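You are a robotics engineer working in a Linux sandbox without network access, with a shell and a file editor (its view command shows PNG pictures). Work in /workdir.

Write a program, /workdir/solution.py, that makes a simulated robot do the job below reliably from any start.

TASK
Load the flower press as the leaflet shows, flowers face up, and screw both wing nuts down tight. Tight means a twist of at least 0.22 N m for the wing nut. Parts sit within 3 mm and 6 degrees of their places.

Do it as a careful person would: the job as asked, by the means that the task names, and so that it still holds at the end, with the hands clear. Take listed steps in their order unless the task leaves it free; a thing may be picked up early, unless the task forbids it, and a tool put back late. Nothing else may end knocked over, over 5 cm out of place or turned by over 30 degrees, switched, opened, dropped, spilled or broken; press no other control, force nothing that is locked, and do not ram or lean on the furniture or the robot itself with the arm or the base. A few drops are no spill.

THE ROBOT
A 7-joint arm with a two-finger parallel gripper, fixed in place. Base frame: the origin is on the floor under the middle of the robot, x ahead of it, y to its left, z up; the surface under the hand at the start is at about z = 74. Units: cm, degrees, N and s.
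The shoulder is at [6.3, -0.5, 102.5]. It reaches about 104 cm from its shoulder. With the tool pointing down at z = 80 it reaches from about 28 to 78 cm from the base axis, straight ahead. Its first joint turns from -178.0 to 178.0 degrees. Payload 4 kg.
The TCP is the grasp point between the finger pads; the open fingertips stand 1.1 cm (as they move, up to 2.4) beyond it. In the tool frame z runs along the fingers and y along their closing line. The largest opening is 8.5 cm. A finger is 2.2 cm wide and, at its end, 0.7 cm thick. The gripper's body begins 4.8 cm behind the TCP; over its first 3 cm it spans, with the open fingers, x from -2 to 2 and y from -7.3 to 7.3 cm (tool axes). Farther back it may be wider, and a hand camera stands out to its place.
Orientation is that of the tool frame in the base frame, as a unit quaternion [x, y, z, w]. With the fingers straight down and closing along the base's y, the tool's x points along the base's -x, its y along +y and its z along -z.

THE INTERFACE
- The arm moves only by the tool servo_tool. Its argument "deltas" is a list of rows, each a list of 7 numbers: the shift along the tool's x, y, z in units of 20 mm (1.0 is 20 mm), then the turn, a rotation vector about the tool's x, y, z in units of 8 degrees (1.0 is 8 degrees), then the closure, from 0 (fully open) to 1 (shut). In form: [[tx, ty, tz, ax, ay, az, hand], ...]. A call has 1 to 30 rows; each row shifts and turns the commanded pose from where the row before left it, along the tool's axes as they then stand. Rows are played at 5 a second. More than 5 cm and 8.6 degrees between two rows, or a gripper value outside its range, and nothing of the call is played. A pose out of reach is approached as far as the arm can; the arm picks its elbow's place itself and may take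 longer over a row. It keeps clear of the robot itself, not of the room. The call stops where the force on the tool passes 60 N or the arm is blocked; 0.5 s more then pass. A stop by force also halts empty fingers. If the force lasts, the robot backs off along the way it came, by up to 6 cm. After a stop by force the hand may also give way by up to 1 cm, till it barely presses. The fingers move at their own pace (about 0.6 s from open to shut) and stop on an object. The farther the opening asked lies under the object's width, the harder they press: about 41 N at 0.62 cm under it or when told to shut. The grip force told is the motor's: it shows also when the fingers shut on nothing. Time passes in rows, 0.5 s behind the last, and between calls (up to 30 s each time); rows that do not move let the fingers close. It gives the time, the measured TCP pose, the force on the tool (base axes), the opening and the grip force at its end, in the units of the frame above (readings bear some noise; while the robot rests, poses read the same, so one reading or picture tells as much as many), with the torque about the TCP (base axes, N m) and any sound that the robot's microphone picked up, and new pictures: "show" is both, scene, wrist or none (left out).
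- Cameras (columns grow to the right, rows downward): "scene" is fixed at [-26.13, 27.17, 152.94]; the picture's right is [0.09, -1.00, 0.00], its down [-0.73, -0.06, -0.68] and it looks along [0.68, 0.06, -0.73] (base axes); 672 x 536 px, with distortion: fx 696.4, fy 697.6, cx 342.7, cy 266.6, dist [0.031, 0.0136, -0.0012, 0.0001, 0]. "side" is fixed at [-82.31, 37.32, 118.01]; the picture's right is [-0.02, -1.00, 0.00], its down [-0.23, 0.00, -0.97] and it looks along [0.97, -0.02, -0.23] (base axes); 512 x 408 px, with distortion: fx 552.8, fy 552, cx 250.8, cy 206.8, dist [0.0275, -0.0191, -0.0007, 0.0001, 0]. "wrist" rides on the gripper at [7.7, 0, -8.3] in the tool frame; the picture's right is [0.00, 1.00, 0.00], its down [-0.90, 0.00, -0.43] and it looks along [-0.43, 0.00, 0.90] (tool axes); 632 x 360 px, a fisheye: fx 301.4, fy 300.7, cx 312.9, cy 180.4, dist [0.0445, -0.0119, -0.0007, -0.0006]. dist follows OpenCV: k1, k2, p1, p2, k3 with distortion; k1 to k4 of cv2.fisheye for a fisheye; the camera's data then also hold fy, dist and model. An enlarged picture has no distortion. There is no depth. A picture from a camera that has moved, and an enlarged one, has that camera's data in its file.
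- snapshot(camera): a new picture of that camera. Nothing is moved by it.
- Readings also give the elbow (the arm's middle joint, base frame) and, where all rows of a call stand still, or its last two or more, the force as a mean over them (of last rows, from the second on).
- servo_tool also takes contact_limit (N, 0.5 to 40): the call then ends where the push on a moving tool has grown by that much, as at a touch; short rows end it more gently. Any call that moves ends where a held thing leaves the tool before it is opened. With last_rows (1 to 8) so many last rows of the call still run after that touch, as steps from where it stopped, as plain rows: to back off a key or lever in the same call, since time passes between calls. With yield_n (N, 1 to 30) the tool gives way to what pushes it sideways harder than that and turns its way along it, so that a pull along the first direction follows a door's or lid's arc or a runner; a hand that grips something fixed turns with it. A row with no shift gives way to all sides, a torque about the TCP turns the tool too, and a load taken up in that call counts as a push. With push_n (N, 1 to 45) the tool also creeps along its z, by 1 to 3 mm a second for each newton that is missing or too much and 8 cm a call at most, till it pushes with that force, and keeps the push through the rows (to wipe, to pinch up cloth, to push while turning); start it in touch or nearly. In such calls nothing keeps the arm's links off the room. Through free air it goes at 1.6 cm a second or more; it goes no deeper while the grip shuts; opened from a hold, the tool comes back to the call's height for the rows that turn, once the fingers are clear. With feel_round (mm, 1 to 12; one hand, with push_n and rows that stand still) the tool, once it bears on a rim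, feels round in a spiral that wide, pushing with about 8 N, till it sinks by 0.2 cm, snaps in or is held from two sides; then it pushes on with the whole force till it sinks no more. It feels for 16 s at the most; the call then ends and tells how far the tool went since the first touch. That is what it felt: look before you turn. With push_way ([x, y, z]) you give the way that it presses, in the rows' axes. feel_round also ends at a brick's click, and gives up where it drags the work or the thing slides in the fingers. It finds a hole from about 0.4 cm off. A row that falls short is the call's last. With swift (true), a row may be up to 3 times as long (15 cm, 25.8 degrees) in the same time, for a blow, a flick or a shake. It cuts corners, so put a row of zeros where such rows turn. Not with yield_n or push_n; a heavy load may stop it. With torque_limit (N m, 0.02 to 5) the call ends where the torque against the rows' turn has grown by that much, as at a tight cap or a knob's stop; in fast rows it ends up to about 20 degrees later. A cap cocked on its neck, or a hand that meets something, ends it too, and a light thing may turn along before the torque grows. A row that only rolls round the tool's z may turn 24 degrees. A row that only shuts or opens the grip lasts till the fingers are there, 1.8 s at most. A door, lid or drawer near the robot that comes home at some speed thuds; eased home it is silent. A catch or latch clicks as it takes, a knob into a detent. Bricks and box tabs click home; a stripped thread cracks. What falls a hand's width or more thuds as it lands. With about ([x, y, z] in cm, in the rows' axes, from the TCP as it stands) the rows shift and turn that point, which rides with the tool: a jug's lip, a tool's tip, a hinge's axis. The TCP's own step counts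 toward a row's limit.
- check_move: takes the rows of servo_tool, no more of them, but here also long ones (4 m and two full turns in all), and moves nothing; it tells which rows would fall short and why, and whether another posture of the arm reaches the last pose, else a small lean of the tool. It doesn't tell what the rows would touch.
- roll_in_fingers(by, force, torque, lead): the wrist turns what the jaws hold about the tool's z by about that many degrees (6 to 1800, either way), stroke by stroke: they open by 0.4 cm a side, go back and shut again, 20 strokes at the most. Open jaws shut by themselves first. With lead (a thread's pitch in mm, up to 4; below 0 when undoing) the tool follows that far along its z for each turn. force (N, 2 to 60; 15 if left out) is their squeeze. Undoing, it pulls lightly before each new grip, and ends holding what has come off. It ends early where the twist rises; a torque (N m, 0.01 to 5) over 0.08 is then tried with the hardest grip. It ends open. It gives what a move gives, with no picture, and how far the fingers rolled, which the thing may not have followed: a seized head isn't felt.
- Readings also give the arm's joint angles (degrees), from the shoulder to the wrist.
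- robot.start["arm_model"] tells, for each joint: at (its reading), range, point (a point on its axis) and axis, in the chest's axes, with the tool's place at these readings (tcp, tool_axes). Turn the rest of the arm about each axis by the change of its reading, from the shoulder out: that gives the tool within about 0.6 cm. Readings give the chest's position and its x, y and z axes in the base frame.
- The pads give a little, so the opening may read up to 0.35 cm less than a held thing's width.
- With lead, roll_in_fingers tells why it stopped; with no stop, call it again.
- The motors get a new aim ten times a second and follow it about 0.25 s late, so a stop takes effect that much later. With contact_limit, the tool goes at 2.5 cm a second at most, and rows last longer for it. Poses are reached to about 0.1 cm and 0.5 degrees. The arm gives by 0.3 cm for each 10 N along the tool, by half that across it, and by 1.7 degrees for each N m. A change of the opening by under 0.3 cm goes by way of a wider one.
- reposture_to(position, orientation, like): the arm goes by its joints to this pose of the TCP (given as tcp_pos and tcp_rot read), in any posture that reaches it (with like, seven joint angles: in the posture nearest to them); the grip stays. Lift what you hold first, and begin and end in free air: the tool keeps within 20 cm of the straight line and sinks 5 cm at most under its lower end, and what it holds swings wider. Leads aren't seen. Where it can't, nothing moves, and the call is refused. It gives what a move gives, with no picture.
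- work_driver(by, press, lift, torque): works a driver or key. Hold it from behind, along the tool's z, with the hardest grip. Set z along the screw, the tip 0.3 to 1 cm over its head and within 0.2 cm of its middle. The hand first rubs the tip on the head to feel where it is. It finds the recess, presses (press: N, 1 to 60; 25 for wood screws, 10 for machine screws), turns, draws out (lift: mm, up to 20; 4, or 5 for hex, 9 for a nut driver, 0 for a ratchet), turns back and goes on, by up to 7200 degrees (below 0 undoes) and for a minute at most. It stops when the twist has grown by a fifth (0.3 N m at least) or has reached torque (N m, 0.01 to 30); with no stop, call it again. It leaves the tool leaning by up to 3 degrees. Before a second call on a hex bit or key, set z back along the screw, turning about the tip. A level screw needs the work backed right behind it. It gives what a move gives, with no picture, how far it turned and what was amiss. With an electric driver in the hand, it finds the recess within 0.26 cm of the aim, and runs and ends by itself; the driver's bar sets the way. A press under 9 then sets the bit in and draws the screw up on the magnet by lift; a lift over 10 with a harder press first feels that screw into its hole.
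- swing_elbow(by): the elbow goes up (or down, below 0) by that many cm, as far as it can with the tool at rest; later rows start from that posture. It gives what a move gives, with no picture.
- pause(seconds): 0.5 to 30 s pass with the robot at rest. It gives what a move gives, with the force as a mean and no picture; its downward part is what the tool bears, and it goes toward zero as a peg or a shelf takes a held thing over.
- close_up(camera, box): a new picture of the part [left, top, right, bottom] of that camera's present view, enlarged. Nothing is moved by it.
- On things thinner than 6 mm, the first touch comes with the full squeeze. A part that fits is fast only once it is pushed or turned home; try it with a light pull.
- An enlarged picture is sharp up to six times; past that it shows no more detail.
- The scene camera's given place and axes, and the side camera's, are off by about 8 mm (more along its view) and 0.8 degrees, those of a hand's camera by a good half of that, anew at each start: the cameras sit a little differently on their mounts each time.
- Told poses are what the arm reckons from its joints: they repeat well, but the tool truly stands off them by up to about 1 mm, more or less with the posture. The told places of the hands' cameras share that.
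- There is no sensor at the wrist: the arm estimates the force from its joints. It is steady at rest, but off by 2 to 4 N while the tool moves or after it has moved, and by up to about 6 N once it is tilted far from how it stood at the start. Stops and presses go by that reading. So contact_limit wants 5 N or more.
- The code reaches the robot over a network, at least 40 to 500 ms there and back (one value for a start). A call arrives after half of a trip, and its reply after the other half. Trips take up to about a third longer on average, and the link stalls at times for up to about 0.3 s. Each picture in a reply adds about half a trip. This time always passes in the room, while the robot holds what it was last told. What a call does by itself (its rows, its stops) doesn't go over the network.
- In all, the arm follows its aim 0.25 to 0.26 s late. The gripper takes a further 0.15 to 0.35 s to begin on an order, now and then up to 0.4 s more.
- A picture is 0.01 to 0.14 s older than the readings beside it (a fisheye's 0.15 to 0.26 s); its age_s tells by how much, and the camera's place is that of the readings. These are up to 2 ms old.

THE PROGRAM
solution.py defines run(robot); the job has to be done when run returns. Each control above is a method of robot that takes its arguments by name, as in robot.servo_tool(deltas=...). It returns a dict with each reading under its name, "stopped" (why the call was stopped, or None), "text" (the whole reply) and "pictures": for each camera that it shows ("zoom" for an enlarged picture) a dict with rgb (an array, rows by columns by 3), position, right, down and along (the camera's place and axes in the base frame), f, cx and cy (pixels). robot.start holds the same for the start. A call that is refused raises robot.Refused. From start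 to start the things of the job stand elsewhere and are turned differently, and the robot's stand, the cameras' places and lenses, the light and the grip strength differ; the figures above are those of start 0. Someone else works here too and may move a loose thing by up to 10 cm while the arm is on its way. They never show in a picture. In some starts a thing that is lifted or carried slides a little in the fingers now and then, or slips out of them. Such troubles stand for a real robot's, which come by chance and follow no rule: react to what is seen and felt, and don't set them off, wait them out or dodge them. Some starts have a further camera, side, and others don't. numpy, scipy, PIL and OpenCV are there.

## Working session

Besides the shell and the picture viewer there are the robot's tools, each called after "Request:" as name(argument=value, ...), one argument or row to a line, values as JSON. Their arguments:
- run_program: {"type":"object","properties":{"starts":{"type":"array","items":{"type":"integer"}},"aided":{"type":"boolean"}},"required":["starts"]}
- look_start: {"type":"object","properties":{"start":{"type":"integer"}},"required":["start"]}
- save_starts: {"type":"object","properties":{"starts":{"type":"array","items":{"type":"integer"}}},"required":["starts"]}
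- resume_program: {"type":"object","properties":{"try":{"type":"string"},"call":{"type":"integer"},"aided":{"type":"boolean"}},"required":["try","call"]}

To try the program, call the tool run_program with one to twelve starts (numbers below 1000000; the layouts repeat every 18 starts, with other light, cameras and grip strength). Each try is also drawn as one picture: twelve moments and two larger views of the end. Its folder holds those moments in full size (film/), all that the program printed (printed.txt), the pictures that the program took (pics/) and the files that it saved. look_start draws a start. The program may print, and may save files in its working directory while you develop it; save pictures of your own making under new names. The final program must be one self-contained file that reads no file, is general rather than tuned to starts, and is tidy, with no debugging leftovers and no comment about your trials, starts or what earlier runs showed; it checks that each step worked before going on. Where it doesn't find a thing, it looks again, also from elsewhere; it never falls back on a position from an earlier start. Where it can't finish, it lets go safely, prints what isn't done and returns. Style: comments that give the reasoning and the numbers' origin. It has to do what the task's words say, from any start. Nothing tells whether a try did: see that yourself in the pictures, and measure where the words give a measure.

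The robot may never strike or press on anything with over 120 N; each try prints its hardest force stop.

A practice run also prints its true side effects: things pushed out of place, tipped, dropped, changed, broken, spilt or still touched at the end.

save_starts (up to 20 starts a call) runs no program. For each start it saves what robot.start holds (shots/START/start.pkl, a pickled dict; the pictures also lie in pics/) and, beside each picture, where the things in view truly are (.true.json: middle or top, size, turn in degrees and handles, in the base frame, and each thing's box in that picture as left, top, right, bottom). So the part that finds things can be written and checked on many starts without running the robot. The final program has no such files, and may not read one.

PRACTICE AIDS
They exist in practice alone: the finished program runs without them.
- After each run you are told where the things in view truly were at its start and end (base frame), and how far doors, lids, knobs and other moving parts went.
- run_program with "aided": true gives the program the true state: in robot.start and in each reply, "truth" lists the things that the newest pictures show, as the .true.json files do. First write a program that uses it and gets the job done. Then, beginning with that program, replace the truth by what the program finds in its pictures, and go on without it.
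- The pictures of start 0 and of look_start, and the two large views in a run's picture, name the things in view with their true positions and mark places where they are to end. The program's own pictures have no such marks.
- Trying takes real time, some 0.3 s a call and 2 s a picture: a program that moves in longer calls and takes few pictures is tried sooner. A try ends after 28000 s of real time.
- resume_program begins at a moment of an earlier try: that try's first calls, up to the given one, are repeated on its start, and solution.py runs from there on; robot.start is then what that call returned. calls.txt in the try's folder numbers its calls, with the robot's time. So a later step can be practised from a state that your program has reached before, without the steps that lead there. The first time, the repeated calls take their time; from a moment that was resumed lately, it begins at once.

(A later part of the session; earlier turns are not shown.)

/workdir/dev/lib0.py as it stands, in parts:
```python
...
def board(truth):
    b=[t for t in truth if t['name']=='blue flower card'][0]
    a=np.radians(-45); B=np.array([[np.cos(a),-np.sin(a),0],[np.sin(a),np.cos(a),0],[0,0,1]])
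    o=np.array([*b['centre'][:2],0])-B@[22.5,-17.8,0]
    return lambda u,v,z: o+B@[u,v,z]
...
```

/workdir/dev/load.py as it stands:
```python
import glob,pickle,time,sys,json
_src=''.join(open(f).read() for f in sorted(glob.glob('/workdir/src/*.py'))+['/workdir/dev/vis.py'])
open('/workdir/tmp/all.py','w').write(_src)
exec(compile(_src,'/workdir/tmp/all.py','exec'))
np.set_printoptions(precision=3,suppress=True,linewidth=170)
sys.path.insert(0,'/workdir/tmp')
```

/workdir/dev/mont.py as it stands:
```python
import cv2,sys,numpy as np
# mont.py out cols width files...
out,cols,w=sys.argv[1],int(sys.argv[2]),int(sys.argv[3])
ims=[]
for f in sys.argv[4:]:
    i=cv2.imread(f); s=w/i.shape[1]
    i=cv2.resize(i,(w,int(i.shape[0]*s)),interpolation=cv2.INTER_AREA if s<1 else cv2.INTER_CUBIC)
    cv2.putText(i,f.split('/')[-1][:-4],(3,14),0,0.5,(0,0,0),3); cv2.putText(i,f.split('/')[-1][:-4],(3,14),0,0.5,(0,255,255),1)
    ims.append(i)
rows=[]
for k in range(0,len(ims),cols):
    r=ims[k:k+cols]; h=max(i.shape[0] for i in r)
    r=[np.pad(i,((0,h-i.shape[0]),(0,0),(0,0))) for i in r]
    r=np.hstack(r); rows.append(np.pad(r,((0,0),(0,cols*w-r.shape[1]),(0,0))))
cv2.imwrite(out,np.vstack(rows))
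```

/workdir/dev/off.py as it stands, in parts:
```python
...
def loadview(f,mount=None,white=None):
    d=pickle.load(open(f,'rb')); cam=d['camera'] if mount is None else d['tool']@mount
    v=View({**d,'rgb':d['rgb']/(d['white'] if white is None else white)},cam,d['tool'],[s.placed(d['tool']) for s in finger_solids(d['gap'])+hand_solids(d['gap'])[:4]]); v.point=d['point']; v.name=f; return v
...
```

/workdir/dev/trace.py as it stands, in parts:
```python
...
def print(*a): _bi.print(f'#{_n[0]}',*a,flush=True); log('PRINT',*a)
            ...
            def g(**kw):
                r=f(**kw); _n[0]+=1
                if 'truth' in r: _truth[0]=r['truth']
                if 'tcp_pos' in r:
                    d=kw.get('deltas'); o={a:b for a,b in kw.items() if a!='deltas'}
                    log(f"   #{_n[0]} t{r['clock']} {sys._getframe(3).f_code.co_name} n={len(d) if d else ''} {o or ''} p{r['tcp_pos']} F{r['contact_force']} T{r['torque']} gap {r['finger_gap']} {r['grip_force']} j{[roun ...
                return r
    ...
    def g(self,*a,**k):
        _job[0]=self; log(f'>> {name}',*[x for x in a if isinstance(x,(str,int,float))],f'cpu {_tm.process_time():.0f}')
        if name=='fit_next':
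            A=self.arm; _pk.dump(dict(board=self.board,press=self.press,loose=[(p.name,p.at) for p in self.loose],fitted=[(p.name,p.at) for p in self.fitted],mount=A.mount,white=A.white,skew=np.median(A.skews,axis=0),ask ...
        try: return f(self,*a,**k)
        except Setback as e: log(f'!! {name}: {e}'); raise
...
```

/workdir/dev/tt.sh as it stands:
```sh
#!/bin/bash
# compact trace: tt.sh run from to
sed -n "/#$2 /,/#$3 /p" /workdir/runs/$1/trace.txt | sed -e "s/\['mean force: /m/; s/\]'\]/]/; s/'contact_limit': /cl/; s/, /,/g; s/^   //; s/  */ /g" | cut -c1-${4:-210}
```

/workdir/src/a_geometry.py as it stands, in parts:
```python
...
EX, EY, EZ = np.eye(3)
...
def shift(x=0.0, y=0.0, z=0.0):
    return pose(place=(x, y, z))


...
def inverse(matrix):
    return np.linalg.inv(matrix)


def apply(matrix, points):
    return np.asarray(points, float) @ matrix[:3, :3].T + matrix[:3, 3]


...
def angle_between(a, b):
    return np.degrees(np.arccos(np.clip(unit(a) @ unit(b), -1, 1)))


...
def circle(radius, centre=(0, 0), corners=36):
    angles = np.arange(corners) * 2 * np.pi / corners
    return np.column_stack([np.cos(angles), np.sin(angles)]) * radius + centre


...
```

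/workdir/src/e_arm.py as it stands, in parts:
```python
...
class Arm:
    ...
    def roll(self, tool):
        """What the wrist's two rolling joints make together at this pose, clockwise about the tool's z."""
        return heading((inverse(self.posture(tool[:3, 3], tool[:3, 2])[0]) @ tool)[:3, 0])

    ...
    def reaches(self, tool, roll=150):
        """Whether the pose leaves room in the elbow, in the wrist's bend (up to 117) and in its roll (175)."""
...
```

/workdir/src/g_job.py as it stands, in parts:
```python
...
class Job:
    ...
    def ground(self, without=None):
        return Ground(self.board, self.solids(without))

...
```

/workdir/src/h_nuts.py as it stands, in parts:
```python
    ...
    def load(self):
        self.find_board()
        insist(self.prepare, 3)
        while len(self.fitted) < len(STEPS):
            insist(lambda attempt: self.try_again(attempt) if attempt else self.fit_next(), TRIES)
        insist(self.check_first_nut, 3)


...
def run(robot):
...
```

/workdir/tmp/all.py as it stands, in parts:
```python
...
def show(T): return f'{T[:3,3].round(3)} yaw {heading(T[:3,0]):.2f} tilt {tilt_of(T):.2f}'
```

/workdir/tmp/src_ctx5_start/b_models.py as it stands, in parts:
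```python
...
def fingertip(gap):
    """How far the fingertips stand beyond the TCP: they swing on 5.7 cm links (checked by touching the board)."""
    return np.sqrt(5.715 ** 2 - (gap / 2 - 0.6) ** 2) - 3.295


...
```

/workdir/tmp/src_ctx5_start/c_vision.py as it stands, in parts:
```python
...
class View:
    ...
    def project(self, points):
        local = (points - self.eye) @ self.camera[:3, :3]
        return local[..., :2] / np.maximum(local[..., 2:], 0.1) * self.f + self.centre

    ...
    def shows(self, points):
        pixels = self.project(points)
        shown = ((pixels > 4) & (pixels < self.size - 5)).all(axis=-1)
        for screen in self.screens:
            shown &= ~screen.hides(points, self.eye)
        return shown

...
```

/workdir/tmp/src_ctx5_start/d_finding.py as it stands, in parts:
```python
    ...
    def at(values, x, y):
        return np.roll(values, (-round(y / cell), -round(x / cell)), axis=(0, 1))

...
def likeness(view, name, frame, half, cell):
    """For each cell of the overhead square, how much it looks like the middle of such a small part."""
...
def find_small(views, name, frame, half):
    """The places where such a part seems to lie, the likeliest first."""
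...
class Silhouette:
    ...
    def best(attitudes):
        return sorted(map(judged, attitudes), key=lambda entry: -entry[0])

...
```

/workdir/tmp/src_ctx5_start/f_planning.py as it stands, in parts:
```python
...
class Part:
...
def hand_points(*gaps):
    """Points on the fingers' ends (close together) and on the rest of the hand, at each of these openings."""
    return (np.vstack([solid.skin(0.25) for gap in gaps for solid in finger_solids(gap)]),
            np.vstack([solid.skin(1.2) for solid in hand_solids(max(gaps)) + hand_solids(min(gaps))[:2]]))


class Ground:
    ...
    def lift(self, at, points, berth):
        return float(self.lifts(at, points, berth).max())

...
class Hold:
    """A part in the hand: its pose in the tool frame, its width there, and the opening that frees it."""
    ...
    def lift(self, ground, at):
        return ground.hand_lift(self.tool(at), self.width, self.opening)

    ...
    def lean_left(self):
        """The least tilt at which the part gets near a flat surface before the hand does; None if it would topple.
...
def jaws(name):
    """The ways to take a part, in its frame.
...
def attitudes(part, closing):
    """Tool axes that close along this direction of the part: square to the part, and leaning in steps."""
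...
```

Request:
run_program(
  starts=[3,10,11,13],
  aided=true,
)

```text
start 3: the program ran to its end; ended at 1142 s after 567 calls; force stops 0; side effects: none; picture: runs/019_start3/film.png
truly, at the start (base frame, cm): felt pad middle [14.3, 49.6, 76.2], turned -45.0 degrees; yellow flower card middle [51.8, 23.5, 76.1], turned -45.0 degrees; felt pad middle [19.9, 55.3, 76.2], turned -45.0 degrees; blue flower card middle [46.1, 17.8, 76.1], turned -45.0 degrees; felt pad middle [25.6, 61.0, 76.2], turned -45.0 degrees; pink flower card middle [57.4, 29.1, 76.1], turned -45.0 degrees; felt pad middle [31.3, 66.6, 76.2], turned -45.0 degrees; press lid middle [63.1, 34.8, 76.5], turned -45.0 degrees; rubber buffer middle [45.5, 31.6, 75.6], turned -67.0 degrees; washer middle [34.1, 41.6, 76.2], turned 135.0 degrees; rubber buffer middle [31.5, 25.8, 74.4], turned -36.0 degrees; washer middle [38.0, 37.6, 76.2], turned 135.0 degrees; wing nut middle [26.7, 29.9, 74.9], turned -17.0 degrees; wing nut middle [22.1, 34.8, 75.1], turned 25.0 degrees; press base middle [42.8, 46.3, 78.5], turned -45.0 degrees; linen cloth middle [82.7, 22.0, 75.6], its own corners [[94.6, 20.0, 74.1], [85.0, 22.5, 74.1], [73.1, 23.6, 74.1], [74.4, 13.7, 74.1]], 26% lying open
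truly, at the end (base frame, cm): felt pad middle [42.7, 46.5, 78.9], turned -45.0 degrees; yellow flower card middle [42.8, 46.4, 77.1], turned -45.0 degrees; felt pad middle [42.7, 46.5, 78.2], turned -45.0 degrees; blue flower card middle [42.7, 46.5, 77.8], turned -45.0 degrees; felt pad middle [42.7, 46.4, 76.8], turned -45.0 degrees; pink flower card middle [42.7, 46.5, 78.5], turned -45.0 degrees; felt pad middle [42.7, 46.4, 77.5], turned -45.0 degrees; press lid middle [42.7, 46.5, 79.6], turned -45.0 degrees; rubber buffer middle [38.6, 50.6, 80.5], turned -63.0 degrees; washer middle [38.7, 50.6, 81.0], turned 123.0 degrees; rubber buffer middle [47.0, 42.3, 80.5], turned -24.0 degrees; washer middle [47.0, 42.3, 81.0], turned 121.0 degrees; wing nut middle [46.9, 42.2, 82.0], turned 48.0 degrees; wing nut middle [38.6, 50.6, 82.0], turned 53.0 degrees; press base middle [42.8, 46.4, 78.5], turned -45.0 degrees; press board middle [46.3, 49.9, 75.1], turned -45.0 degrees
#402 Trying again: no wing nut is in sight.
#438 Trying again: no wing nut is in sight.
#566 The press is loaded and both wing nuts are tight.
#567 end cpu 108

start 10: the program ran to its end; ended at 1553 s after 918 calls; force stops 0; side effects: none; picture: runs/019_start10/film.png
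truly, at the start (base frame, cm): felt pad middle [17.8, 53.2, 76.2], turned -45.0 degrees; yellow flower card middle [55.3, 27.0, 76.1], turned -45.0 degrees; felt pad middle [23.5, 58.8, 76.2], turned -45.0 degrees; blue flower card middle [49.6, 21.4, 76.1], turned -45.0 degrees; felt pad middle [29.1, 64.5, 76.2], turned -45.0 degrees; pink flower card middle [61.0, 32.7, 76.1], turned -45.0 degrees; felt pad middle [34.8, 70.1, 76.2], turned -45.0 degrees; press lid middle [66.6, 38.3, 76.5], turned -45.0 degrees; rubber buffer middle [40.0, 37.2, 75.6], turned 58.0 degrees; washer middle [37.6, 45.1, 76.2], turned 135.0 degrees; rubber buffer middle [35.9, 48.4, 75.6], turned -167.0 degrees; washer middle [41.6, 41.2, 76.2], turned 135.0 degrees; wing nut middle [39.5, 26.4, 76.1], turned -109.0 degrees; wing nut middle [25.2, 38.0, 74.5], turned -67.0 degrees; press base middle [46.3, 49.9, 78.5], turned -45.0 degrees; press board middle [49.9, 53.4, 75.1], turned -45.0 degrees
truly, at the end (base frame, cm): felt pad middle [46.4, 50.0, 78.9], turned -45.0 degrees; yellow flower card middle [46.3, 50.0, 77.1], turned -45.0 degrees; felt pad middle [46.4, 50.0, 78.2], turned -45.0 degrees; blue flower card middle [46.3, 49.9, 77.8], turned -45.0 degrees; felt pad middle [46.3, 49.9, 76.8], turned -45.0 degrees; pink flower card middle [46.3, 50.0, 78.5], turned -45.0 degrees; felt pad middle [46.4, 49.9, 77.5], turned -45.0 degrees; press lid middle [46.4, 50.0, 79.6], turned -45.0 degrees; rubber buffer middle [50.5, 45.8, 80.5], turned 69.0 degrees; washer middle [42.2, 54.1, 81.0], turned 142.0 degrees; rubber buffer middle [42.2, 54.1, 80.5], turned -180.0 degrees; washer middle [50.5, 45.8, 81.0], turned 141.0 degrees; wing nut middle [42.2, 54.1, 82.0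], turned -23.0 degrees; wing nut middle [36.9, 39.5, 75.7], turned 46.0 degrees; press base middle [46.3, 49.9, 78.5], turned -45.0 degrees; press board middle [49.9, 53.4, 75.1], turned -45.0 degrees
#400 Trying again: the wing nut is no longer where it was.
#427 Trying again: the wing nut is no longer where it was.
#527 Trying again: the wing nut cannot be held as it goes on.
#622 Trying again: the wing nut cannot be held as it goes on.
#720 Trying again: the wing nut cannot be held as it goes on.
#818 Trying again: the wing nut cannot be held as it goes on.
#917 Stopped: the wing nut cannot be held as it goes on. Not done: wing nut.
#918 end cpu 175

start 11: the program ran to its end; ended at 1120 s after 561 calls; force stops 0; side effects: none; picture: runs/019_start11/film.png
truly, at the start (base frame, cm): felt pad middle [21.4, 28.4, 76.2], turned -45.0 degrees; yellow flower card middle [58.8, 2.3, 76.1], turned -45.0 degrees; felt pad middle [27.0, 34.1, 76.2], turned -45.0 degrees; blue flower card middle [53.2, -3.4, 76.1], turned -45.0 degrees; felt pad middle [32.7, 39.7, 76.2], turned -45.0 degrees; pink flower card middle [64.5, 7.9, 76.1], turned -45.0 degrees; felt pad middle [38.3, 45.4, 76.2], turned -45.0 degrees; press lid middle [70.1, 13.6, 76.5], turned -45.0 degrees; rubber buffer middle [59.0, 17.2, 75.6], turned 139.0 degrees; washer middle [41.2, 20.4, 76.2], turned 135.0 degrees; rubber buffer middle [42.7, 3.0, 75.6], turned -13.0 degrees; washer middle [45.1, 16.4, 76.2], turned 135.0 degrees; wing nut middle [37.5, 12.2, 76.1], turned 40.0 degrees; wing nut middle [30.4, 12.4, 75.1], turned 45.0 degrees
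truly, at the end (base frame, cm): felt pad middle [49.9, 25.2, 78.9], turned -45.0 degrees; yellow flower card middle [50.0, 25.2, 77.1], turned -45.0 degrees; felt pad middle [50.0, 25.1, 78.2], turned -45.0 degrees; blue flower card middle [50.0, 25.2, 77.8], turned -45.0 degrees; felt pad middle [49.9, 25.2, 76.8], turned -45.0 degrees; pink flower card middle [50.0, 25.2, 78.5], turned -45.0 degrees; felt pad middle [49.9, 25.1, 77.5], turned -45.0 degrees; press lid middle [50.0, 25.2, 79.6], turned -45.0 degrees; rubber buffer middle [45.7, 29.4, 80.5], turned 141.0 degrees; washer middle [45.7, 29.4, 81.0], turned 144.0 degrees; rubber buffer middle [54.1, 21.0, 80.5], turned -15.0 degrees; washer middle [54.1, 21.0, 81.0], turned 144.0 degrees; wing nut middle [45.7, 29.3, 82.0], turned 124.0 degrees; wing nut middle [54.1, 21.0, 82.0], turned 116.0 degrees; press base middle [49.9, 25.2, 78.5], turned -45.0 degrees; press board middle [53.4, 28.6, 75.1], turned -45.0 degrees
#244 Trying again: the fingers did not close on the buffer.
#560 The press is loaded and both wing nuts are tight.
#561 end cpu 104

start 13: the program ran to its end; ended at 972 s after 540 calls; force stops 0; side effects: none; picture: runs/019_start13/film.png
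truly, at the start (base frame, cm): felt pad middle [24.9, 46.1, 76.2], turned -45.0 degrees; yellow flower card middle [62.4, 19.9, 76.1], turned -45.0 degrees; felt pad middle [30.5, 51.8, 76.2], turned -45.0 degrees; blue flower card middle [56.7, 14.3, 76.1], turned -45.0 degrees; felt pad middle [36.2, 57.4, 76.2], turned -45.0 degrees; pink flower card middle [68.0, 25.6, 76.1], turned -45.0 degrees; felt pad middle [41.9, 63.1, 76.2], turned -45.0 degrees; press lid middle [73.7, 31.3, 76.5], turned -45.0 degrees; rubber buffer middle [46.7, 27.5, 75.6], turned 99.0 degrees; washer middle [44.7, 38.0, 76.2], turned 135.0 degrees; rubber buffer middle [80.5, 35.0, 75.6], turned 118.0 degrees; washer middle [48.6, 34.1, 76.2], turned 135.0 degrees; wing nut middle [58.4, 49.8, 76.1], turned 63.0 degrees; wing nut middle [41.3, 22.5, 75.1], turned 22.0 degrees
truly, at the end (base frame, cm): felt pad middle [53.5, 42.9, 78.9], turned -45.0 degrees; yellow flower card middle [53.5, 42.9, 77.1], turned -45.0 degrees; felt pad middle [53.5, 42.9, 78.2], turned -45.0 degrees; blue flower card middle [53.5, 42.9, 77.8], turned -45.0 degrees; felt pad middle [53.5, 42.9, 76.8], turned -45.0 degrees; pink flower card middle [53.5, 42.9, 78.5], turned -45.0 degrees; felt pad middle [53.5, 42.9, 77.5], turned -45.0 degrees; press lid middle [53.4, 43.0, 79.6], turned -45.0 degrees; rubber buffer middle [49.3, 47.1, 80.5], turned 101.0 degrees; washer middle [49.3, 47.1, 81.0], turned 122.0 degrees; rubber buffer middle [57.6, 38.7, 80.5], turned 119.0 degrees; washer middle [57.6, 38.8, 81.0], turned 127.0 degrees; wing nut middle [49.2, 47.0, 82.0], turned 112.0 degrees; wing nut middle [57.6, 38.7, 82.0], turned 10.0 degrees; press base middle [53.4, 42.9, 78.5], turned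 -45.0 degrees; press board middle [56.9, 46.3, 75.1], turned -45.0 degrees
#539 The press is loaded and both wing nuts are tight.
#540 end cpu 103
```

```bash
cd /workdir; sed -n '/#395 /,/#530 /p' runs/019_start10/trace.txt | grep -E '^(GRASP|FIT|PRINT|!!|>> (lay|take))' | sed -e 's/  */ /g; s/\[ /[/g' | sed -E 's/([0-9]\.[0-9][0-9])[0-9]+/\1/g' | cut -c1-200 | head -70
```

```text
FIT 153 find_nut wing nut share 0.56 at [-5.74 0.12 5.88] yaw 179.37 tilt 0.56 moved [0.05 -0.05 -0.09] [-0.4 0.4 -1. ]
FIT 154 find_nut wing nut share 0.91 at [-5.76 0.11 5.90] yaw -158.59 tilt 0.23 moved [-0.03 0.05 0.12] [0.2 -0.1 0.3]
>> take cpu 85
GRASP wing nut w 3.44 open 4.54 tool [-6.66 -23.93 1.18] yaw 68.07 tilt 179.20 roll 40 in hand [1.55 -0. 1.40] yaw 90.00 tilt 63.60 next 6.0
FIT 155 take wing nut share 0.45 at [-6.17 -22.72 -0.72] yaw -23.14 tilt 109.54 moved [-0.23 -0.12 -0.50] [-6.8 -1.8 -1.1]
!! take: the wing nut is no longer where it was
!! fit_next: the wing nut is no longer where it was
PRINT Trying again: the wing nut is no longer where it was.
FIT 156 inspect wing nut share 0.75 at [-6.08 -22.47 -0.15] yaw -21.91 tilt 116.33 moved [0.04 -0.02 0.00] [-2.4 -0.7 -2.8]
FIT 157 inspect wing nut share 0.75 at [-6.08 -22.47 -0.15] yaw -21.92 tilt 116.32 moved [0.02 -0.02 0.01] [-0.3 -0.4 2.6]
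FIT 158 inspect wing nut share 0.75 at [-6.08 -22.47 -0.15] yaw -21.91 tilt 116.32 moved [-0.01 -0.09 0.17] [8.3 -3.5 -1.9]
FIT 159 inspect wing nut share 0.60 at [-6.09 -22.43 -0.20] yaw -21.60 tilt 112.10 moved [-0.03 -0.04 0.17] [10.2 -0.7 -1.5]
FIT 160 inspect wing nut share 0.85 at [-6.11 -22.44 -0.19] yaw -20.98 tilt 116.42 moved [-0.00 0.04 -0.03] [0.1 0.4 -1.4]
FIT 161 inspect wing nut share 0.92 at [-6.06 -22.48 -0.19] yaw -21.96 tilt 116.42 moved [0.00 -0.01 -0.04] [0.1 0.2 0.4]
>> take cpu 90
GRASP wing nut w 3.44 open 4.54 tool [-6.63 -23.93 1.21] yaw 68.04 tilt 179.32 roll 40 in hand [1.55 0. 1.40] yaw 90.00 tilt 63.58 next 6.0
FIT 162 take wing nut share 0.35 at [-6.22 -22.75 -0.89] yaw -22.45 tilt 106.52 moved [-0.3 -0.08 -0.7 ] [-9.9 -0.7 -0.5]
!! take: the wing nut is no longer where it was
!! fit_next: the wing nut is no longer where it was
!! try_again: the wing nut is no longer where it was
PRINT Trying again: the wing nut is no longer where it was.
FIT 163 inspect wing nut share 0.93 at [-6.1 -22.55 -0.13] yaw -22.05 tilt 116.61 moved [-0.07 0.10 0.00] [2.2 5.6 7.3]
FIT 164 inspect wing nut share 0.93 at [-6.1 -22.55 -0.13] yaw -22.04 tilt 116.59 moved [0.01 -0.04 -0.05] [-0.1 -2.5 -2.3]
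FIT 165 inspect wing nut share 0.93 at [-6.1 -22.55 -0.13] yaw -22.04 tilt 116.60 moved [0.00 0.03 -0.06] [-2.4 1.4 0.3]
FIT 166 inspect wing nut share 0.92 at [-6.08 -22.55 -0.19] yaw -22.10 tilt 116.48 moved [0.00 -0.01 -0.05] [-0.1 0.2 0.5]
FIT 167 inspect wing nut share 0.95 at [-6.10 -22.58 -0.22] yaw -22.06 tilt 116.62 moved [-0.02 -0.01 -0.09] [0. -0. 0.]
>> take cpu 94
GRASP wing nut w 3.44 open 4.54 tool [-6.67 -24.03 1.17] yaw 67.94 tilt 179.41 roll 41 in hand [1.55 0. 1.40] yaw 90.00 tilt 63.38 next 6.0
FIT 168 take wing nut share 0.82 at [-6.16 -22.63 -0.20] yaw -22.17 tilt 116.90 moved [-0.08 0.00 0.02] [0.3 0.1 0.4]
>> lay_down cpu 95
FIT 169 inspect wing nut share 0.84 at [-0.03 -13.97 1.00] yaw 91.38 tilt 116.61 moved [0.02 0.04 0.07] [-0.1 -2. -2.2]
FIT 170 inspect wing nut share 0.84 at [-0.03 -13.97 1.00] yaw 91.38 tilt 116.61 moved [-0.02 -0.01 0.01] [-0.7 1.1 2.6]
FIT 171 inspect wing nut share 0.84 at [-0.03 -13.97 1.00] yaw 91.38 tilt 116.61 moved [0.01 0.01 0.02] [0.6 -0.6 -1.1]
FIT 172 inspect wing nut share 0.85 at [-0.02 -13.96 0.99] yaw 91.21 tilt 116.46 moved [0.00 -0.00 -0.00] [-0.1 -0.4 -0.4]
FIT 173 inspect wing nut share 0.83 at [-0.03 -13.97 0.97] yaw 91.26 tilt 116.66 moved [-0.00 -0.00 -0.02] [0.1 -0.1 -0. ]
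>> take cpu 97
GRASP wing nut w 3.44 open 4.54 tool [1.18 -13.93 2.40] yaw -178.79 tilt 179.86 roll -85 in hand [1.20 0. 1.40] yaw 90.00 tilt 63.54 next 6.0
FIT 174 take wing nut share 0.88 at [0.00 -13.97 0.99] yaw 91.26 tilt 116.62 moved [0.01 -0.02 0.00] [0.2 0.1 0. ]
>> lay_down cpu 98
FIT 175 inspect wing nut share 0.83 at [-0.02 -13.90 1.03] yaw 89.72 tilt 116.54 moved [0.00 0.02 0.00] [-0.7 -0.5 -0.7]
FIT 176 inspect wing nut share 0.83 at [-0.02 -13.90 1.03] yaw 89.73 tilt 116.53 moved [-0.01 0.01 0.04] [-0.7 0.5 1.4]
FIT 177 inspect wing nut share 0.83 at [-0.02 -13.90 1.03] yaw 89.73 tilt 116.54 moved [-0.00 0.02 -0.00] [-1.5 -0.1 -0.4]
FIT 178 inspect wing nut share 0.82 at [-0.02 -13.90 1.03] yaw 89.71 tilt 116.53 moved [-0.03 -0.11 0.24] [11.6 5.5 8.2]
FIT 179 inspect wing nut share 0.86 at [-0.01 -13.90 1.03] yaw 89.71 tilt 116.49 moved [0.00 -0.00 -0.00] [-0.1 -0.2 -0.3]
FIT 180 inspect wing nut share 0.83 at [-0.01 -13.92 0.97] yaw 89.66 tilt 116.66 moved [-0.00 -0.01 -0.06] [0.1 -0.2 -0.2]
>> take cpu 100
GRASP wing nut w 3.44 open 4.54 tool [1.18 -13.91 2.44] yaw 179.71 tilt 179.96 roll -83 in hand [1.20 0. 1.40] yaw 90.00 tilt 63.51 next 6.0
FIT 181 take wing nut share 0.89 at [-0.02 -13.92 0.99 ] yaw 89.74 tilt 116.59 moved [-0.01 -0.00 -0.04] [0.1 -0. -0.1]
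>> lay_down cpu 101
FIT 182 inspect wing nut share 0.80 at [0.06 -13.94 1.05] yaw 90.80 tilt 116.53 moved [0.06 0.07 -0.02] [-0.3 -4.8 -4.6]
FIT 183 inspect wing nut share 0.80 at [0.06 -13.94 1.05] yaw 90.81 tilt 116.52 moved [-0.02 0.00 0.01] [-0.7 1.1 0.3]
FIT 184 inspect wing nut share 0.81 at [0.06 -13.94 1.05] yaw 90.80 tilt 116.60 moved [0.02 0.03 0.03] [0.6 -1.3 -1.4]
FIT 185 inspect wing nut share 0.88 at [0.06 -13.93 1.02] yaw 90.85 tilt 116.48 moved [0.00 0.00 -0.03] [-0.1 0.1 -0. ]
FIT 186 inspect wing nut share 0.85 at [0.09 -13.96 0.97] yaw 90.89 tilt 116.61 moved [0.00 -0.03 -0.08] [0. 0.2 0.3]
>> take cpu 103
GRASP wing nut w 3.44 open 4.54 tool [1.27 -13.91 2.43 ] yaw -179.15 tilt 179.81 roll -85 in hand [1.20 -0. 1.40] yaw 90.00 tilt 63.52 next 6.0
FIT 187 take wing nut share 0.86 at [0.08 -13.94 1.02] yaw 90.92 tilt 116.60 moved [0.00 -0.02 0.00] [0.1 0.1 0.1]
>> lay_down cpu 105
FIT 188 inspect wing nut share 0.74 at [-0.00 -13.95 1.03] yaw 90.26 tilt 116.58 moved [-0.03 0.00 0.02] [-0.6 0.4 0.2]
FIT 189 inspect wing nut share 0.76 at [-0.00 -13.95 1.03] yaw 90.27 tilt 116.60 moved [-0.03 -0.00 0.01] [-0.6 1.5 0.1]
FIT 190 inspect wing nut share 0.70 at [-0.00 -13.95 1.02] yaw 90.22 tilt 116.30 moved [0.01 0.00 0.06] [2.2 -0.1 -1.8]
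FIT 191 inspect wing nut share 0.67 at [-0.00 -13.95 1.02] yaw 90.14 tilt 116.07 moved [-0.02 -0.11 0.19] [11.1 5.5 7.2]
FIT 192 inspect wing nut share 0.85 at [0.01 -13.95 1.01] yaw 89.80 tilt 116.46 moved [0.01 -0.00 -0.01] [-0.1 -0.1 0.9]
FIT 193 inspect wing nut share 0.85 at [-0.00 -13.96 0.97 ] yaw 89.81 tilt 116.62 moved [-0.00 -0.00 -0.06] [0. 0. 1.1]
!! fit_next: the wing nut cannot be held as it goes on
!! try_again: the wing nut cannot be held as it goes on
PRINT Trying again: the wing nut cannot be held as it goes on.
```

```bash
cd /workdir; cat dev/off.py; cat dev/t5.py | head -40; ls runs/019_start10/state_*
```

```text
# offline helpers: exec(open('/workdir/dev/off.py').read())
exec(open('/workdir/dev/load.py').read())
import subprocess
def loadview(f,mount=None,white=None):
    d=pickle.load(open(f,'rb')); cam=d['camera'] if mount is None else d['tool']@mount
    v=View({**d,'rgb':d['rgb']/(d['white'] if white is None else white)},cam,d['tool'],[s.placed(d['tool']) for s in finger_solids(d['gap'])+hand_solids(d['gap'])[:4]]); v.point=d['point']; v.name=f; return v
def state(run,k=0): return pickle.load(open(sorted(glob.glob(f'/workdir/runs/{run}/state_*'),key=lambda f:int(f.split('_')[-1][:-4]))[k],'rb'))
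exec(open('/workdir/dev/load.py').read())
import tr
class Fake:
    def __init__(s,d): s.start=d
def settool(A,T):
    A.reading=dict(A.reading,tcp_pos=T[:3,3],tcp_rot=Rotation.from_matrix(T[:3,:3]).as_quat())
NM={'yellow flower card':'yellow card','blue flower card':'blue card','pink flower card':'pink card','press lid':'lid','rubber buffer':'buffer'}
def mk(i):
    d=pickle.load(open(f'shots/{i}/start.pkl','rb')); J=Job(Fake(d)); th=tr.things(i); o,a,R=tr.frame(th)
    J.board=J.press=level((*o,75.2),-45)
    for t in (th.values() if isinstance(th,dict) else th):
        n=NM.get(t['name'],t['name'])
        if n not in SHAPES: continue
        Rm=turn(EZ,t['yaw'])
        if t['tilt']:
            c=[Rm@turn(ax,s*t['tilt']) for s in (1,-1) for ax in ([EX] if t['tilt']>80 else [EY])]
            Rm=min(c,key=lambda m:m[:3,2]@J.board[:3,1])
        at=shift(*t['centre'])@Rm@shift(*-SHAPES[n].middle)
        g=Ground(J.board,[s.placed(J.board) for s in BOARD]).lift(at,SHAPES[n].corners,0)
        if n=='washer': at[2,3]=76.1
        elif abs(g)<.3: at=shift(z=g)@at
        J.loose.append(Part(n,at))
    return J
class Stop(Exception): pass
def sim(J,verbose):
    A=J.arm; iB=inverse(J.board)
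    J.travel=lambda T: settool(A,T); A.grip=lambda g:None; A.creep=lambda T,**k: settool(A,T); A.settle=lambda T:settool(A,T); A.go=lambda *T,**k:settool(A,T[-1])
    for name,x in STEPS:
        parts=[p for p in J.loose if p.name==name]
        if not parts: J.fitted.append(Part(name,J.seat(x))); continue
        part=parts[0]
        for k in range(4):
            t0=time.time(); ground=J.ground(without=part); seat=J.seat(x)
            def nxt(h):
                if J.release_pose(h,seat,ground) is not None: return 0
                l=h.lean_left(); return 6 if l is None else 1.5+l/16
            try: h,T=choose_grasp(part,A,ground,nxt)
            except Setback as e: print('  FAIL',e); break
            settool(A,T); n=nxt(h); lean=angle_between(T[:3,2],-EZ)
            m=apply(h.at,part.shape.middle)
runs/019_start10/state_114.pkl
runs/019_start10/state_144.pkl
runs/019_start10/state_165.pkl
runs/019_start10/state_187.pkl
runs/019_start10/state_205.pkl
runs/019_start10/state_229.pkl
runs/019_start10/state_255.pkl
runs/019_start10/state_275.pkl
runs/019_start10/state_291.pkl
runs/019_start10/state_310.pkl
runs/019_start10/state_397.pkl
runs/019_start10/state_424.pkl
runs/019_start10/state_451.pkl
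runs/019_start10/state_46.pkl
runs/019_start10/state_551.pkl
runs/019_start10/state_646.pkl
runs/019_start10/state_65.pkl
runs/019_start10/state_744.pkl
runs/019_start10/state_842.pkl
runs/019_start10/state_94.pkl
```

```bash
cd /workdir; cat >> dev/off.py <<'EOF'
class Fake:
    def __init__(s,d): s.start=d
def settool(A,T): A.reading=dict(A.reading,tcp_pos=T[:3,3],tcp_rot=Rotation.from_matrix(T[:3,:3]).as_quat())
def offjob(run,n):
    st=int(run.split('start')[1])%18; J=Job(Fake(pickle.load(open(f'/workdir/shots/{st}/start.pkl','rb')))); d=pickle.load(open(f'/workdir/runs/{run}/state_{n}.pkl','rb'))
    J.board,J.press=d['board'],d['press']; J.arm.mount,J.arm.white=d['mount'],d['white']; J.loose=[Part(*p) for p in d['loose']]; J.fitted=[Part(*p) for p in d['fitted']]; return J
EOF
cat > tmp/o1.py <<'EOF'
exec(open('/workdir/dev/off.py').read())
J=offjob('019_start10',551); part=J.loose[0]; A=J.arm; g=J.ground(without=part); print(show(inverse(J.board)@part.at), g.lift(part.at,part.shape.corners,0))
sunk=g.lift(part.at,part.shape.corners,0); g.to_board=shift(z=sunk)@g.to_board
closing,width,middle,half,depth,cost=jaws('wing nut')[1]
for att in attitudes(part,closing):
    c=shift(*apply(part.at,middle))@att; inh=angle_between(-c[:3,2],part.at[:3,2])
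    if inh>85: continue
    line=np.outer(np.linspace(-half,half,5),part.at[:3,2])@c[:3,:3]; best=None
    for aside in np.arange(-1,1.01,.1):
        for deep in np.arange(.8,-.2,-.05):
            T=c@shift(-aside,0,deep-fingertip(width)); f,r=hand_points(width,width+.6)
            if g.lift(T,f,.1)<-.02:
                cover=np.clip(np.minimum(deep-line[:,2],1.1-np.abs(line[:,0]+aside))/.3,0,1).mean()
                if best is None or cover>best[0]: best=(cover,aside,deep,T,g.lift(T,r,.8)+.4)
                break
    if best:
        h=Hold('wing nut',inverse(best[3])@part.at,width,width+.6)
        print(f'lean {angle_between(c[:3,2],-EZ):.0f} inhand {inh:.0f} camup {c[2,0]>0} reach {A.reaches(c)} roll {A.roll(c):.0f} cover {best[0]:.2f} aside {best[1]:.1f} deep {best[2]:.2f} rest {best[4]:.1f} lean_left',h.lean_left())
EOF
python3 tmp/o1.py
```

```text
[ -0.016 -13.893   1.02 ] yaw 89.83 tilt 116.47 -0.06750928500939812
lean 35 inhand 81 camup True reach True roll -93 cover 0.49 aside -0.9 deep 0.25 rest -1.2 lean_left None
lean 42 inhand 74 camup True reach True roll -94 cover 0.46 aside -0.9 deep 0.25 rest -1.4 lean_left None
lean 49 inhand 67 camup True reach True roll -95 cover 0.43 aside -0.9 deep 0.25 rest -1.0 lean_left 24
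lean 56 inhand 60 camup True reach False roll -96 cover 0.41 aside -0.9 deep 0.25 rest -0.6 lean_left 16
lean 56 inhand 60 camup False reach True roll 84 cover 0.41 aside 0.9 deep 0.25 rest 2.0 lean_left 16
lean 49 inhand 67 camup False reach True roll 85 cover 0.43 aside 0.9 deep 0.25 rest 0.2 lean_left 16
lean 42 inhand 74 camup False reach True roll 86 cover 0.46 aside 0.9 deep 0.25 rest -1.4 lean_left 24
lean 35 inhand 81 camup False reach True roll 87 cover 0.49 aside 0.9 deep 0.25 rest -1.2 lean_left None
```

```bash
cd /workdir; python3 dev/mont.py tmp/m.png 3 420 runs/019_start10/fits/{155,162,168,161}_* $(ls runs/019_start11/fits/*_24[0-4]_take.jpg runs/019_start11/fits/*_23[0-9]_take.jpg 2>/dev/null | tail -1); dev/tt.sh 019_start11 236 246 200; grep -E '^(GRASP (buffer|wing)|PRINT)' runs/019_start11/trace.txt | cut -c1-200; echo; grep -E '^(FIT.*inspect wing|PRINT|!! insp|>> insp)' runs/019_start3/trace.txt | sed -e 's/  */ /g; s/\[ /[/g' | sed -E 's/([0-9]\.[0-9][0-9])[0-9]+/\1/g; s/moved.*//' | tail -42
```

```text
#236 t480.2 grip n=1 p[43.9,30.06,88.88] F[-0.5,0.1,-1.3] T[0.05,-0.1,-0.03] gap 3.04 0.0 j[42,94,-28,60,-39] m[-0.31,0.19,-0.87]
#237 t483.4 follow n=11 p[42.84,2.87,80.63] F[-1.3,0.2,-1.1] T[-0.02,-0.12,-0.06] gap 3.04 0.1 j[34,120,-32,36,12] m[-1.05,0.75,-0.44]
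#238 look r=2.0353864013014658
FIT 105 take buffer share 0.99 at [ 10.599 -20.749 0.018] yaw -0.00 tilt 0.06 moved [-0.076 0.027 0.031] [-0. -0.1 -0. ]
#239 t487.0 follow n=12 {cl7} p[42.71,2.92,77.8] F[0.2,0.3,0.2] T[-0.07,-0.03,0.04] gap 3.04 0.0 j[30,122,-36,30,16] m[0.11,-0.25,-0.3]
#240 t488.4 settle n=3 p[42.59,2.91,77.69] F[-1.0,0.7,-0.3] T[-0.07,-0.14,0.05] gap 3.04 0.0 j[30,122,-36,30,16] m[-0.8,0.37,0.08]
#241 t489.8 settle n=3 p[42.72,2.93,77.7] F[0.7,2.0,-0.2] T[-0.24,0.11,0.06] gap 3.04 0.1 j[30,122,-36,30,16] m[0.32,1.46,-0.18]
#242 t491.2 settle n=3 p[42.61,2.92,77.69] F[0.6,1.8,0.0] T[-0.21,0.09,0.07] gap 3.04 0.1 j[30,122,-36,31,16] m[0.68,1.31,0.08]
#243 t492.6 settle n=3 p[42.69,2.89,77.67] F[-0.4,1.2,-0.3] T[-0.13,-0.05,0.1] gap 3.04 0.0 j[30,122,-36,30,16] m[0.42,1.02,-0.08]
#244 t493.9 grip n=1 p[42.7,2.88,77.68] F[-0.8,0.9,-0.8] T[-0.11,-0.11,0.1] gap 1.33 0.1 j[30,122,-36,30,16] m[-0.95,1.0,-0.43]
!! take: the fingers did not close on the buffer
!! fit_next: the fingers did not close on the buffer
PRINT Trying again: the fingers did not close on the buffer.
>> try_again 1 cpu 70
>> free_hand cpu 70
#245 t497.0 follow n=11 p[42.71,2.82,90.2] F[-0.8,0.6,1.2] T[-0.11,-0.14,-0.03] gap 1.33 0.0 j[44,115,-20,50,2] m[-0.94,0.28,0.83]
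>> check_seated buffer 5.9 1 cpu 70
#246 t498.8 grip n=1 p[42.71,2.82,90.19] F[-0.8,1.2,1.0] T[-0.19,-0.16,-0.02] gap 8.5 0.1 j[44,115,-20,50,2] m[-0.47,1.13,1.19]
GRASP buffer w 1.91 open 3.01 tool [12.144  0.878  2.515] yaw 15.00 tilt 180.00 roll 48 in hand [0.    0.    2.509] yaw 15.00 tilt 180.00 next 0.0
GRASP buffer w 1.91 open 3.01 tool [ 10.672 -20.714   2.496] yaw 30.00 tilt 180.00 roll 19 in hand [0.    0.    2.509] yaw 30.00 tilt 180.00 next 0.0
PRINT Trying again: the fingers did not close on the buffer.
GRASP buffer w 1.91 open 3.01 tool [ 12.721 -14.318   2.507] yaw 105.00 tilt 180.00 roll -52 in hand [0.    0.    2.509] yaw 105.00 tilt 180.00 next 0.0
GRASP wing nut w 1.33 open 2.43 tool [  0.451 -17.92    2.541] yaw 85.28 tilt 180.00 roll -19 in hand [0.   0.   2.52] yaw -180.00 tilt 180.00 next 0.0
GRASP wing nut w 1.33 open 2.43 tool [ -4.729 -22.78    1.661] yaw 89.97 tilt 179.90 roll -18 in hand [0.563 0.    2.458] yaw 180.00 tilt 147.89 next 1.5
GRASP wing nut w 1.33 open 2.43 tool [  0.071 -14.003   2.562] yaw 32.39 tilt 180.00 roll 37 in hand [0.   0.   2.52] yaw -180.00 tilt 180.00 next 0.0
PRINT The press is loaded and both wing nuts are tight.
PRINT end cpu 104

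>> inspect buffer 0 cpu 42
>> inspect buffer 0 cpu 43
>> inspect washer 0 cpu 47
>> inspect washer 0 cpu 48
>> inspect wing nut 0 cpu 49
FIT 55 inspect wing nut share 0.93 at [-6.40 -22.36 -0.90] yaw -109.79 tilt 26.16 
FIT 56 inspect wing nut share 0.93 at [-6.40 -22.36 -0.90] yaw -109.79 tilt 26.17 
FIT 57 inspect wing nut share 0.93 at [-6.40 -22.37 -0.90] yaw 70.21 tilt 26.15 
FIT 58 inspect wing nut share 0.93 at [-6.40 -22.37 -0.90] yaw 70.21 tilt 26.15 
FIT 59 inspect wing nut share 0.93 at [-6.40 -22.37 -0.90] yaw 70.20 tilt 26.15 
FIT 60 inspect wing nut share 0.94 at [-6.4 -22.36 -0.93] yaw -109.93 tilt 25.98 
FIT 61 inspect wing nut share 0.91 at [-6.42 -22.34 -0.81] yaw -109.45 tilt 26.37 
>> inspect wing nut 0 cpu 51
!! inspect: no wing nut where one seemed to be
>> inspect wing nut 0 cpu 51
!! inspect: a place is out of the hand camera's reach
>> inspect wing nut 0 cpu 51
!! inspect: no wing nut where one seemed to be
PRINT Trying again: no wing nut is in sight.
>> inspect wing nut 0 cpu 88
!! inspect: no wing nut where one seemed to be
>> inspect wing nut 0 cpu 89
FIT 141 inspect wing nut share 0.26 at [-5.88 -0.45 6.60] yaw 110.77 tilt 14.04 
FIT 142 inspect wing nut share 0.38 at [-5.79 -0.31 5.96] yaw 111.44 tilt 16.66 
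!! inspect: the wing nut does not show clearly
>> inspect wing nut 0 cpu 90
!! inspect: no wing nut where one seemed to be
>> inspect wing nut 0 cpu 90
!! inspect: no wing nut where one seemed to be
PRINT Trying again: no wing nut is in sight.
>> inspect wing nut 1 cpu 94
FIT 143 inspect wing nut share 0.94 at [0.30 -23.02 -1.10] yaw -151.99 tilt 0.44 
FIT 144 inspect wing nut share 0.94 at [0.30 -23.02 -1.10] yaw -152.00 tilt 0.43 
FIT 145 inspect wing nut share 0.94 at [0.30 -23.02 -1.10] yaw -151.99 tilt 0.42 
FIT 146 inspect wing nut share 0.95 at [0.30 -23.02 -1.11 ] yaw -151.97 tilt 0.46 
FIT 147 inspect wing nut share 0.94 at [0.30 -23.02 -1.10] yaw -152.01 tilt 0.41 
FIT 148 inspect wing nut share 0.94 at [0.30 -23.02 -1.10] yaw -152.00 tilt 0.43 
FIT 149 inspect wing nut share 0.95 at [0.31 -23.02 -1.15] yaw -151.96 tilt 0.44 
FIT 150 inspect wing nut share 0.96 at [0.30 -23.04 -1.16] yaw -152.07 tilt 0.27 
PRINT The press is loaded and both wing nuts are tight.
PRINT end cpu 108
```

View /workdir/tmp/m.png

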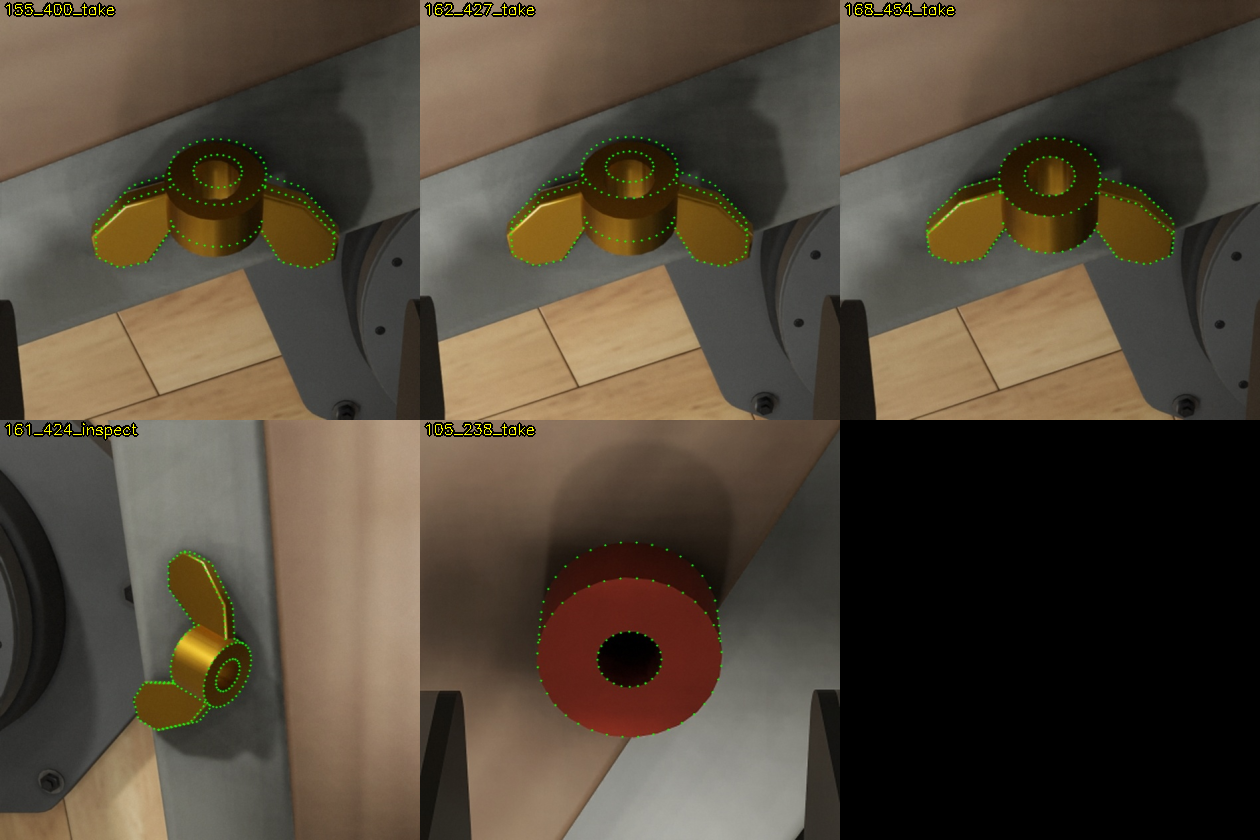

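```bash
cd /workdir; cat > tmp/o2.py <<'EOF'
exec(open('/workdir/dev/off.py').read())
J=offjob('019_start3',sorted(int(f.split('_')[-1][:-4]) for f in glob.glob('runs/019_start3/state_*'))[0])
fs=sorted(glob.glob('runs/019_start3/views/*.pkl'))[:7]; V=[loadview(f,J.arm.mount,J.arm.white) for f in fs]
p=apply(J.board,(0.3,-23,-0.3)); ims=[]
fr=J.board@shift(0,-5,.6)
for v in V:
    l=cv2.dilate(likeness(v,'wing nut',fr,40,.125),np.ones((9,9))); print(v.name,v.project(p),v.shows(p[None]),l[int((40-18)/.125)-8:int((40-18)/.125)+8,312:330].max())
    im=v.rgb.clip(0,255).astype(np.uint8).copy(); cv2.circle(im,tuple(v.project(p).astype(int)),20,(0,255,0),1); ims.append(cv2.resize(im,(420,int(420*im.shape[0]/im.shape[1])))[:,:,::-1])
print([apply(inverse(J.board),q).round(1) for q in find_small(V,'wing nut',fr,40)])
h=max(i.shape[0] for i in ims); ims=[np.pad(i,((0,h-i.shape[0]),(0,0),(0,0))) for i in ims]+[np.zeros((h,420,3),np.uint8)]*2
cv2.imwrite('tmp/m.png',np.vstack([np.hstack(ims[i:i+3]) for i in (0,3,6)]))
EOF
python3 tmp/o2.py
```

```text
runs/019_start3/views/0003.pkl [331.392 387.963] [ True] 0.4026988
runs/019_start3/views/0005.pkl [126.093 171.708] [ True] 0.3298514
runs/019_start3/views/0007.pkl [184.288 375.375] [ True] 0.40468028
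runs/019_start3/views/0009.pkl [450.649 375.619] [ True] 0.39382917
runs/019_start3/views/0011.pkl [515.993 114.655] [ True] 0.34035677
runs/019_start3/views/0013.pkl [477.848 376.177] [ True] 0.41525087
runs/019_start3/views/0015.pkl [183.414 403.85 ] [False] 0.0
[array([ -7. , -21.8,   0.6]), array([ -0.1, -22.1,   0.6]), array([-1.7, 21.7,  0.6]), array([ 25.5, -11. ,   0.6]), array([ 20. , -10.9,   0.6]), array([ 22.2, -11. ,   0.6]), array([ 29.5, -11.9,   0.6]), array([ 15.4, -11.3,   0.6])]
```

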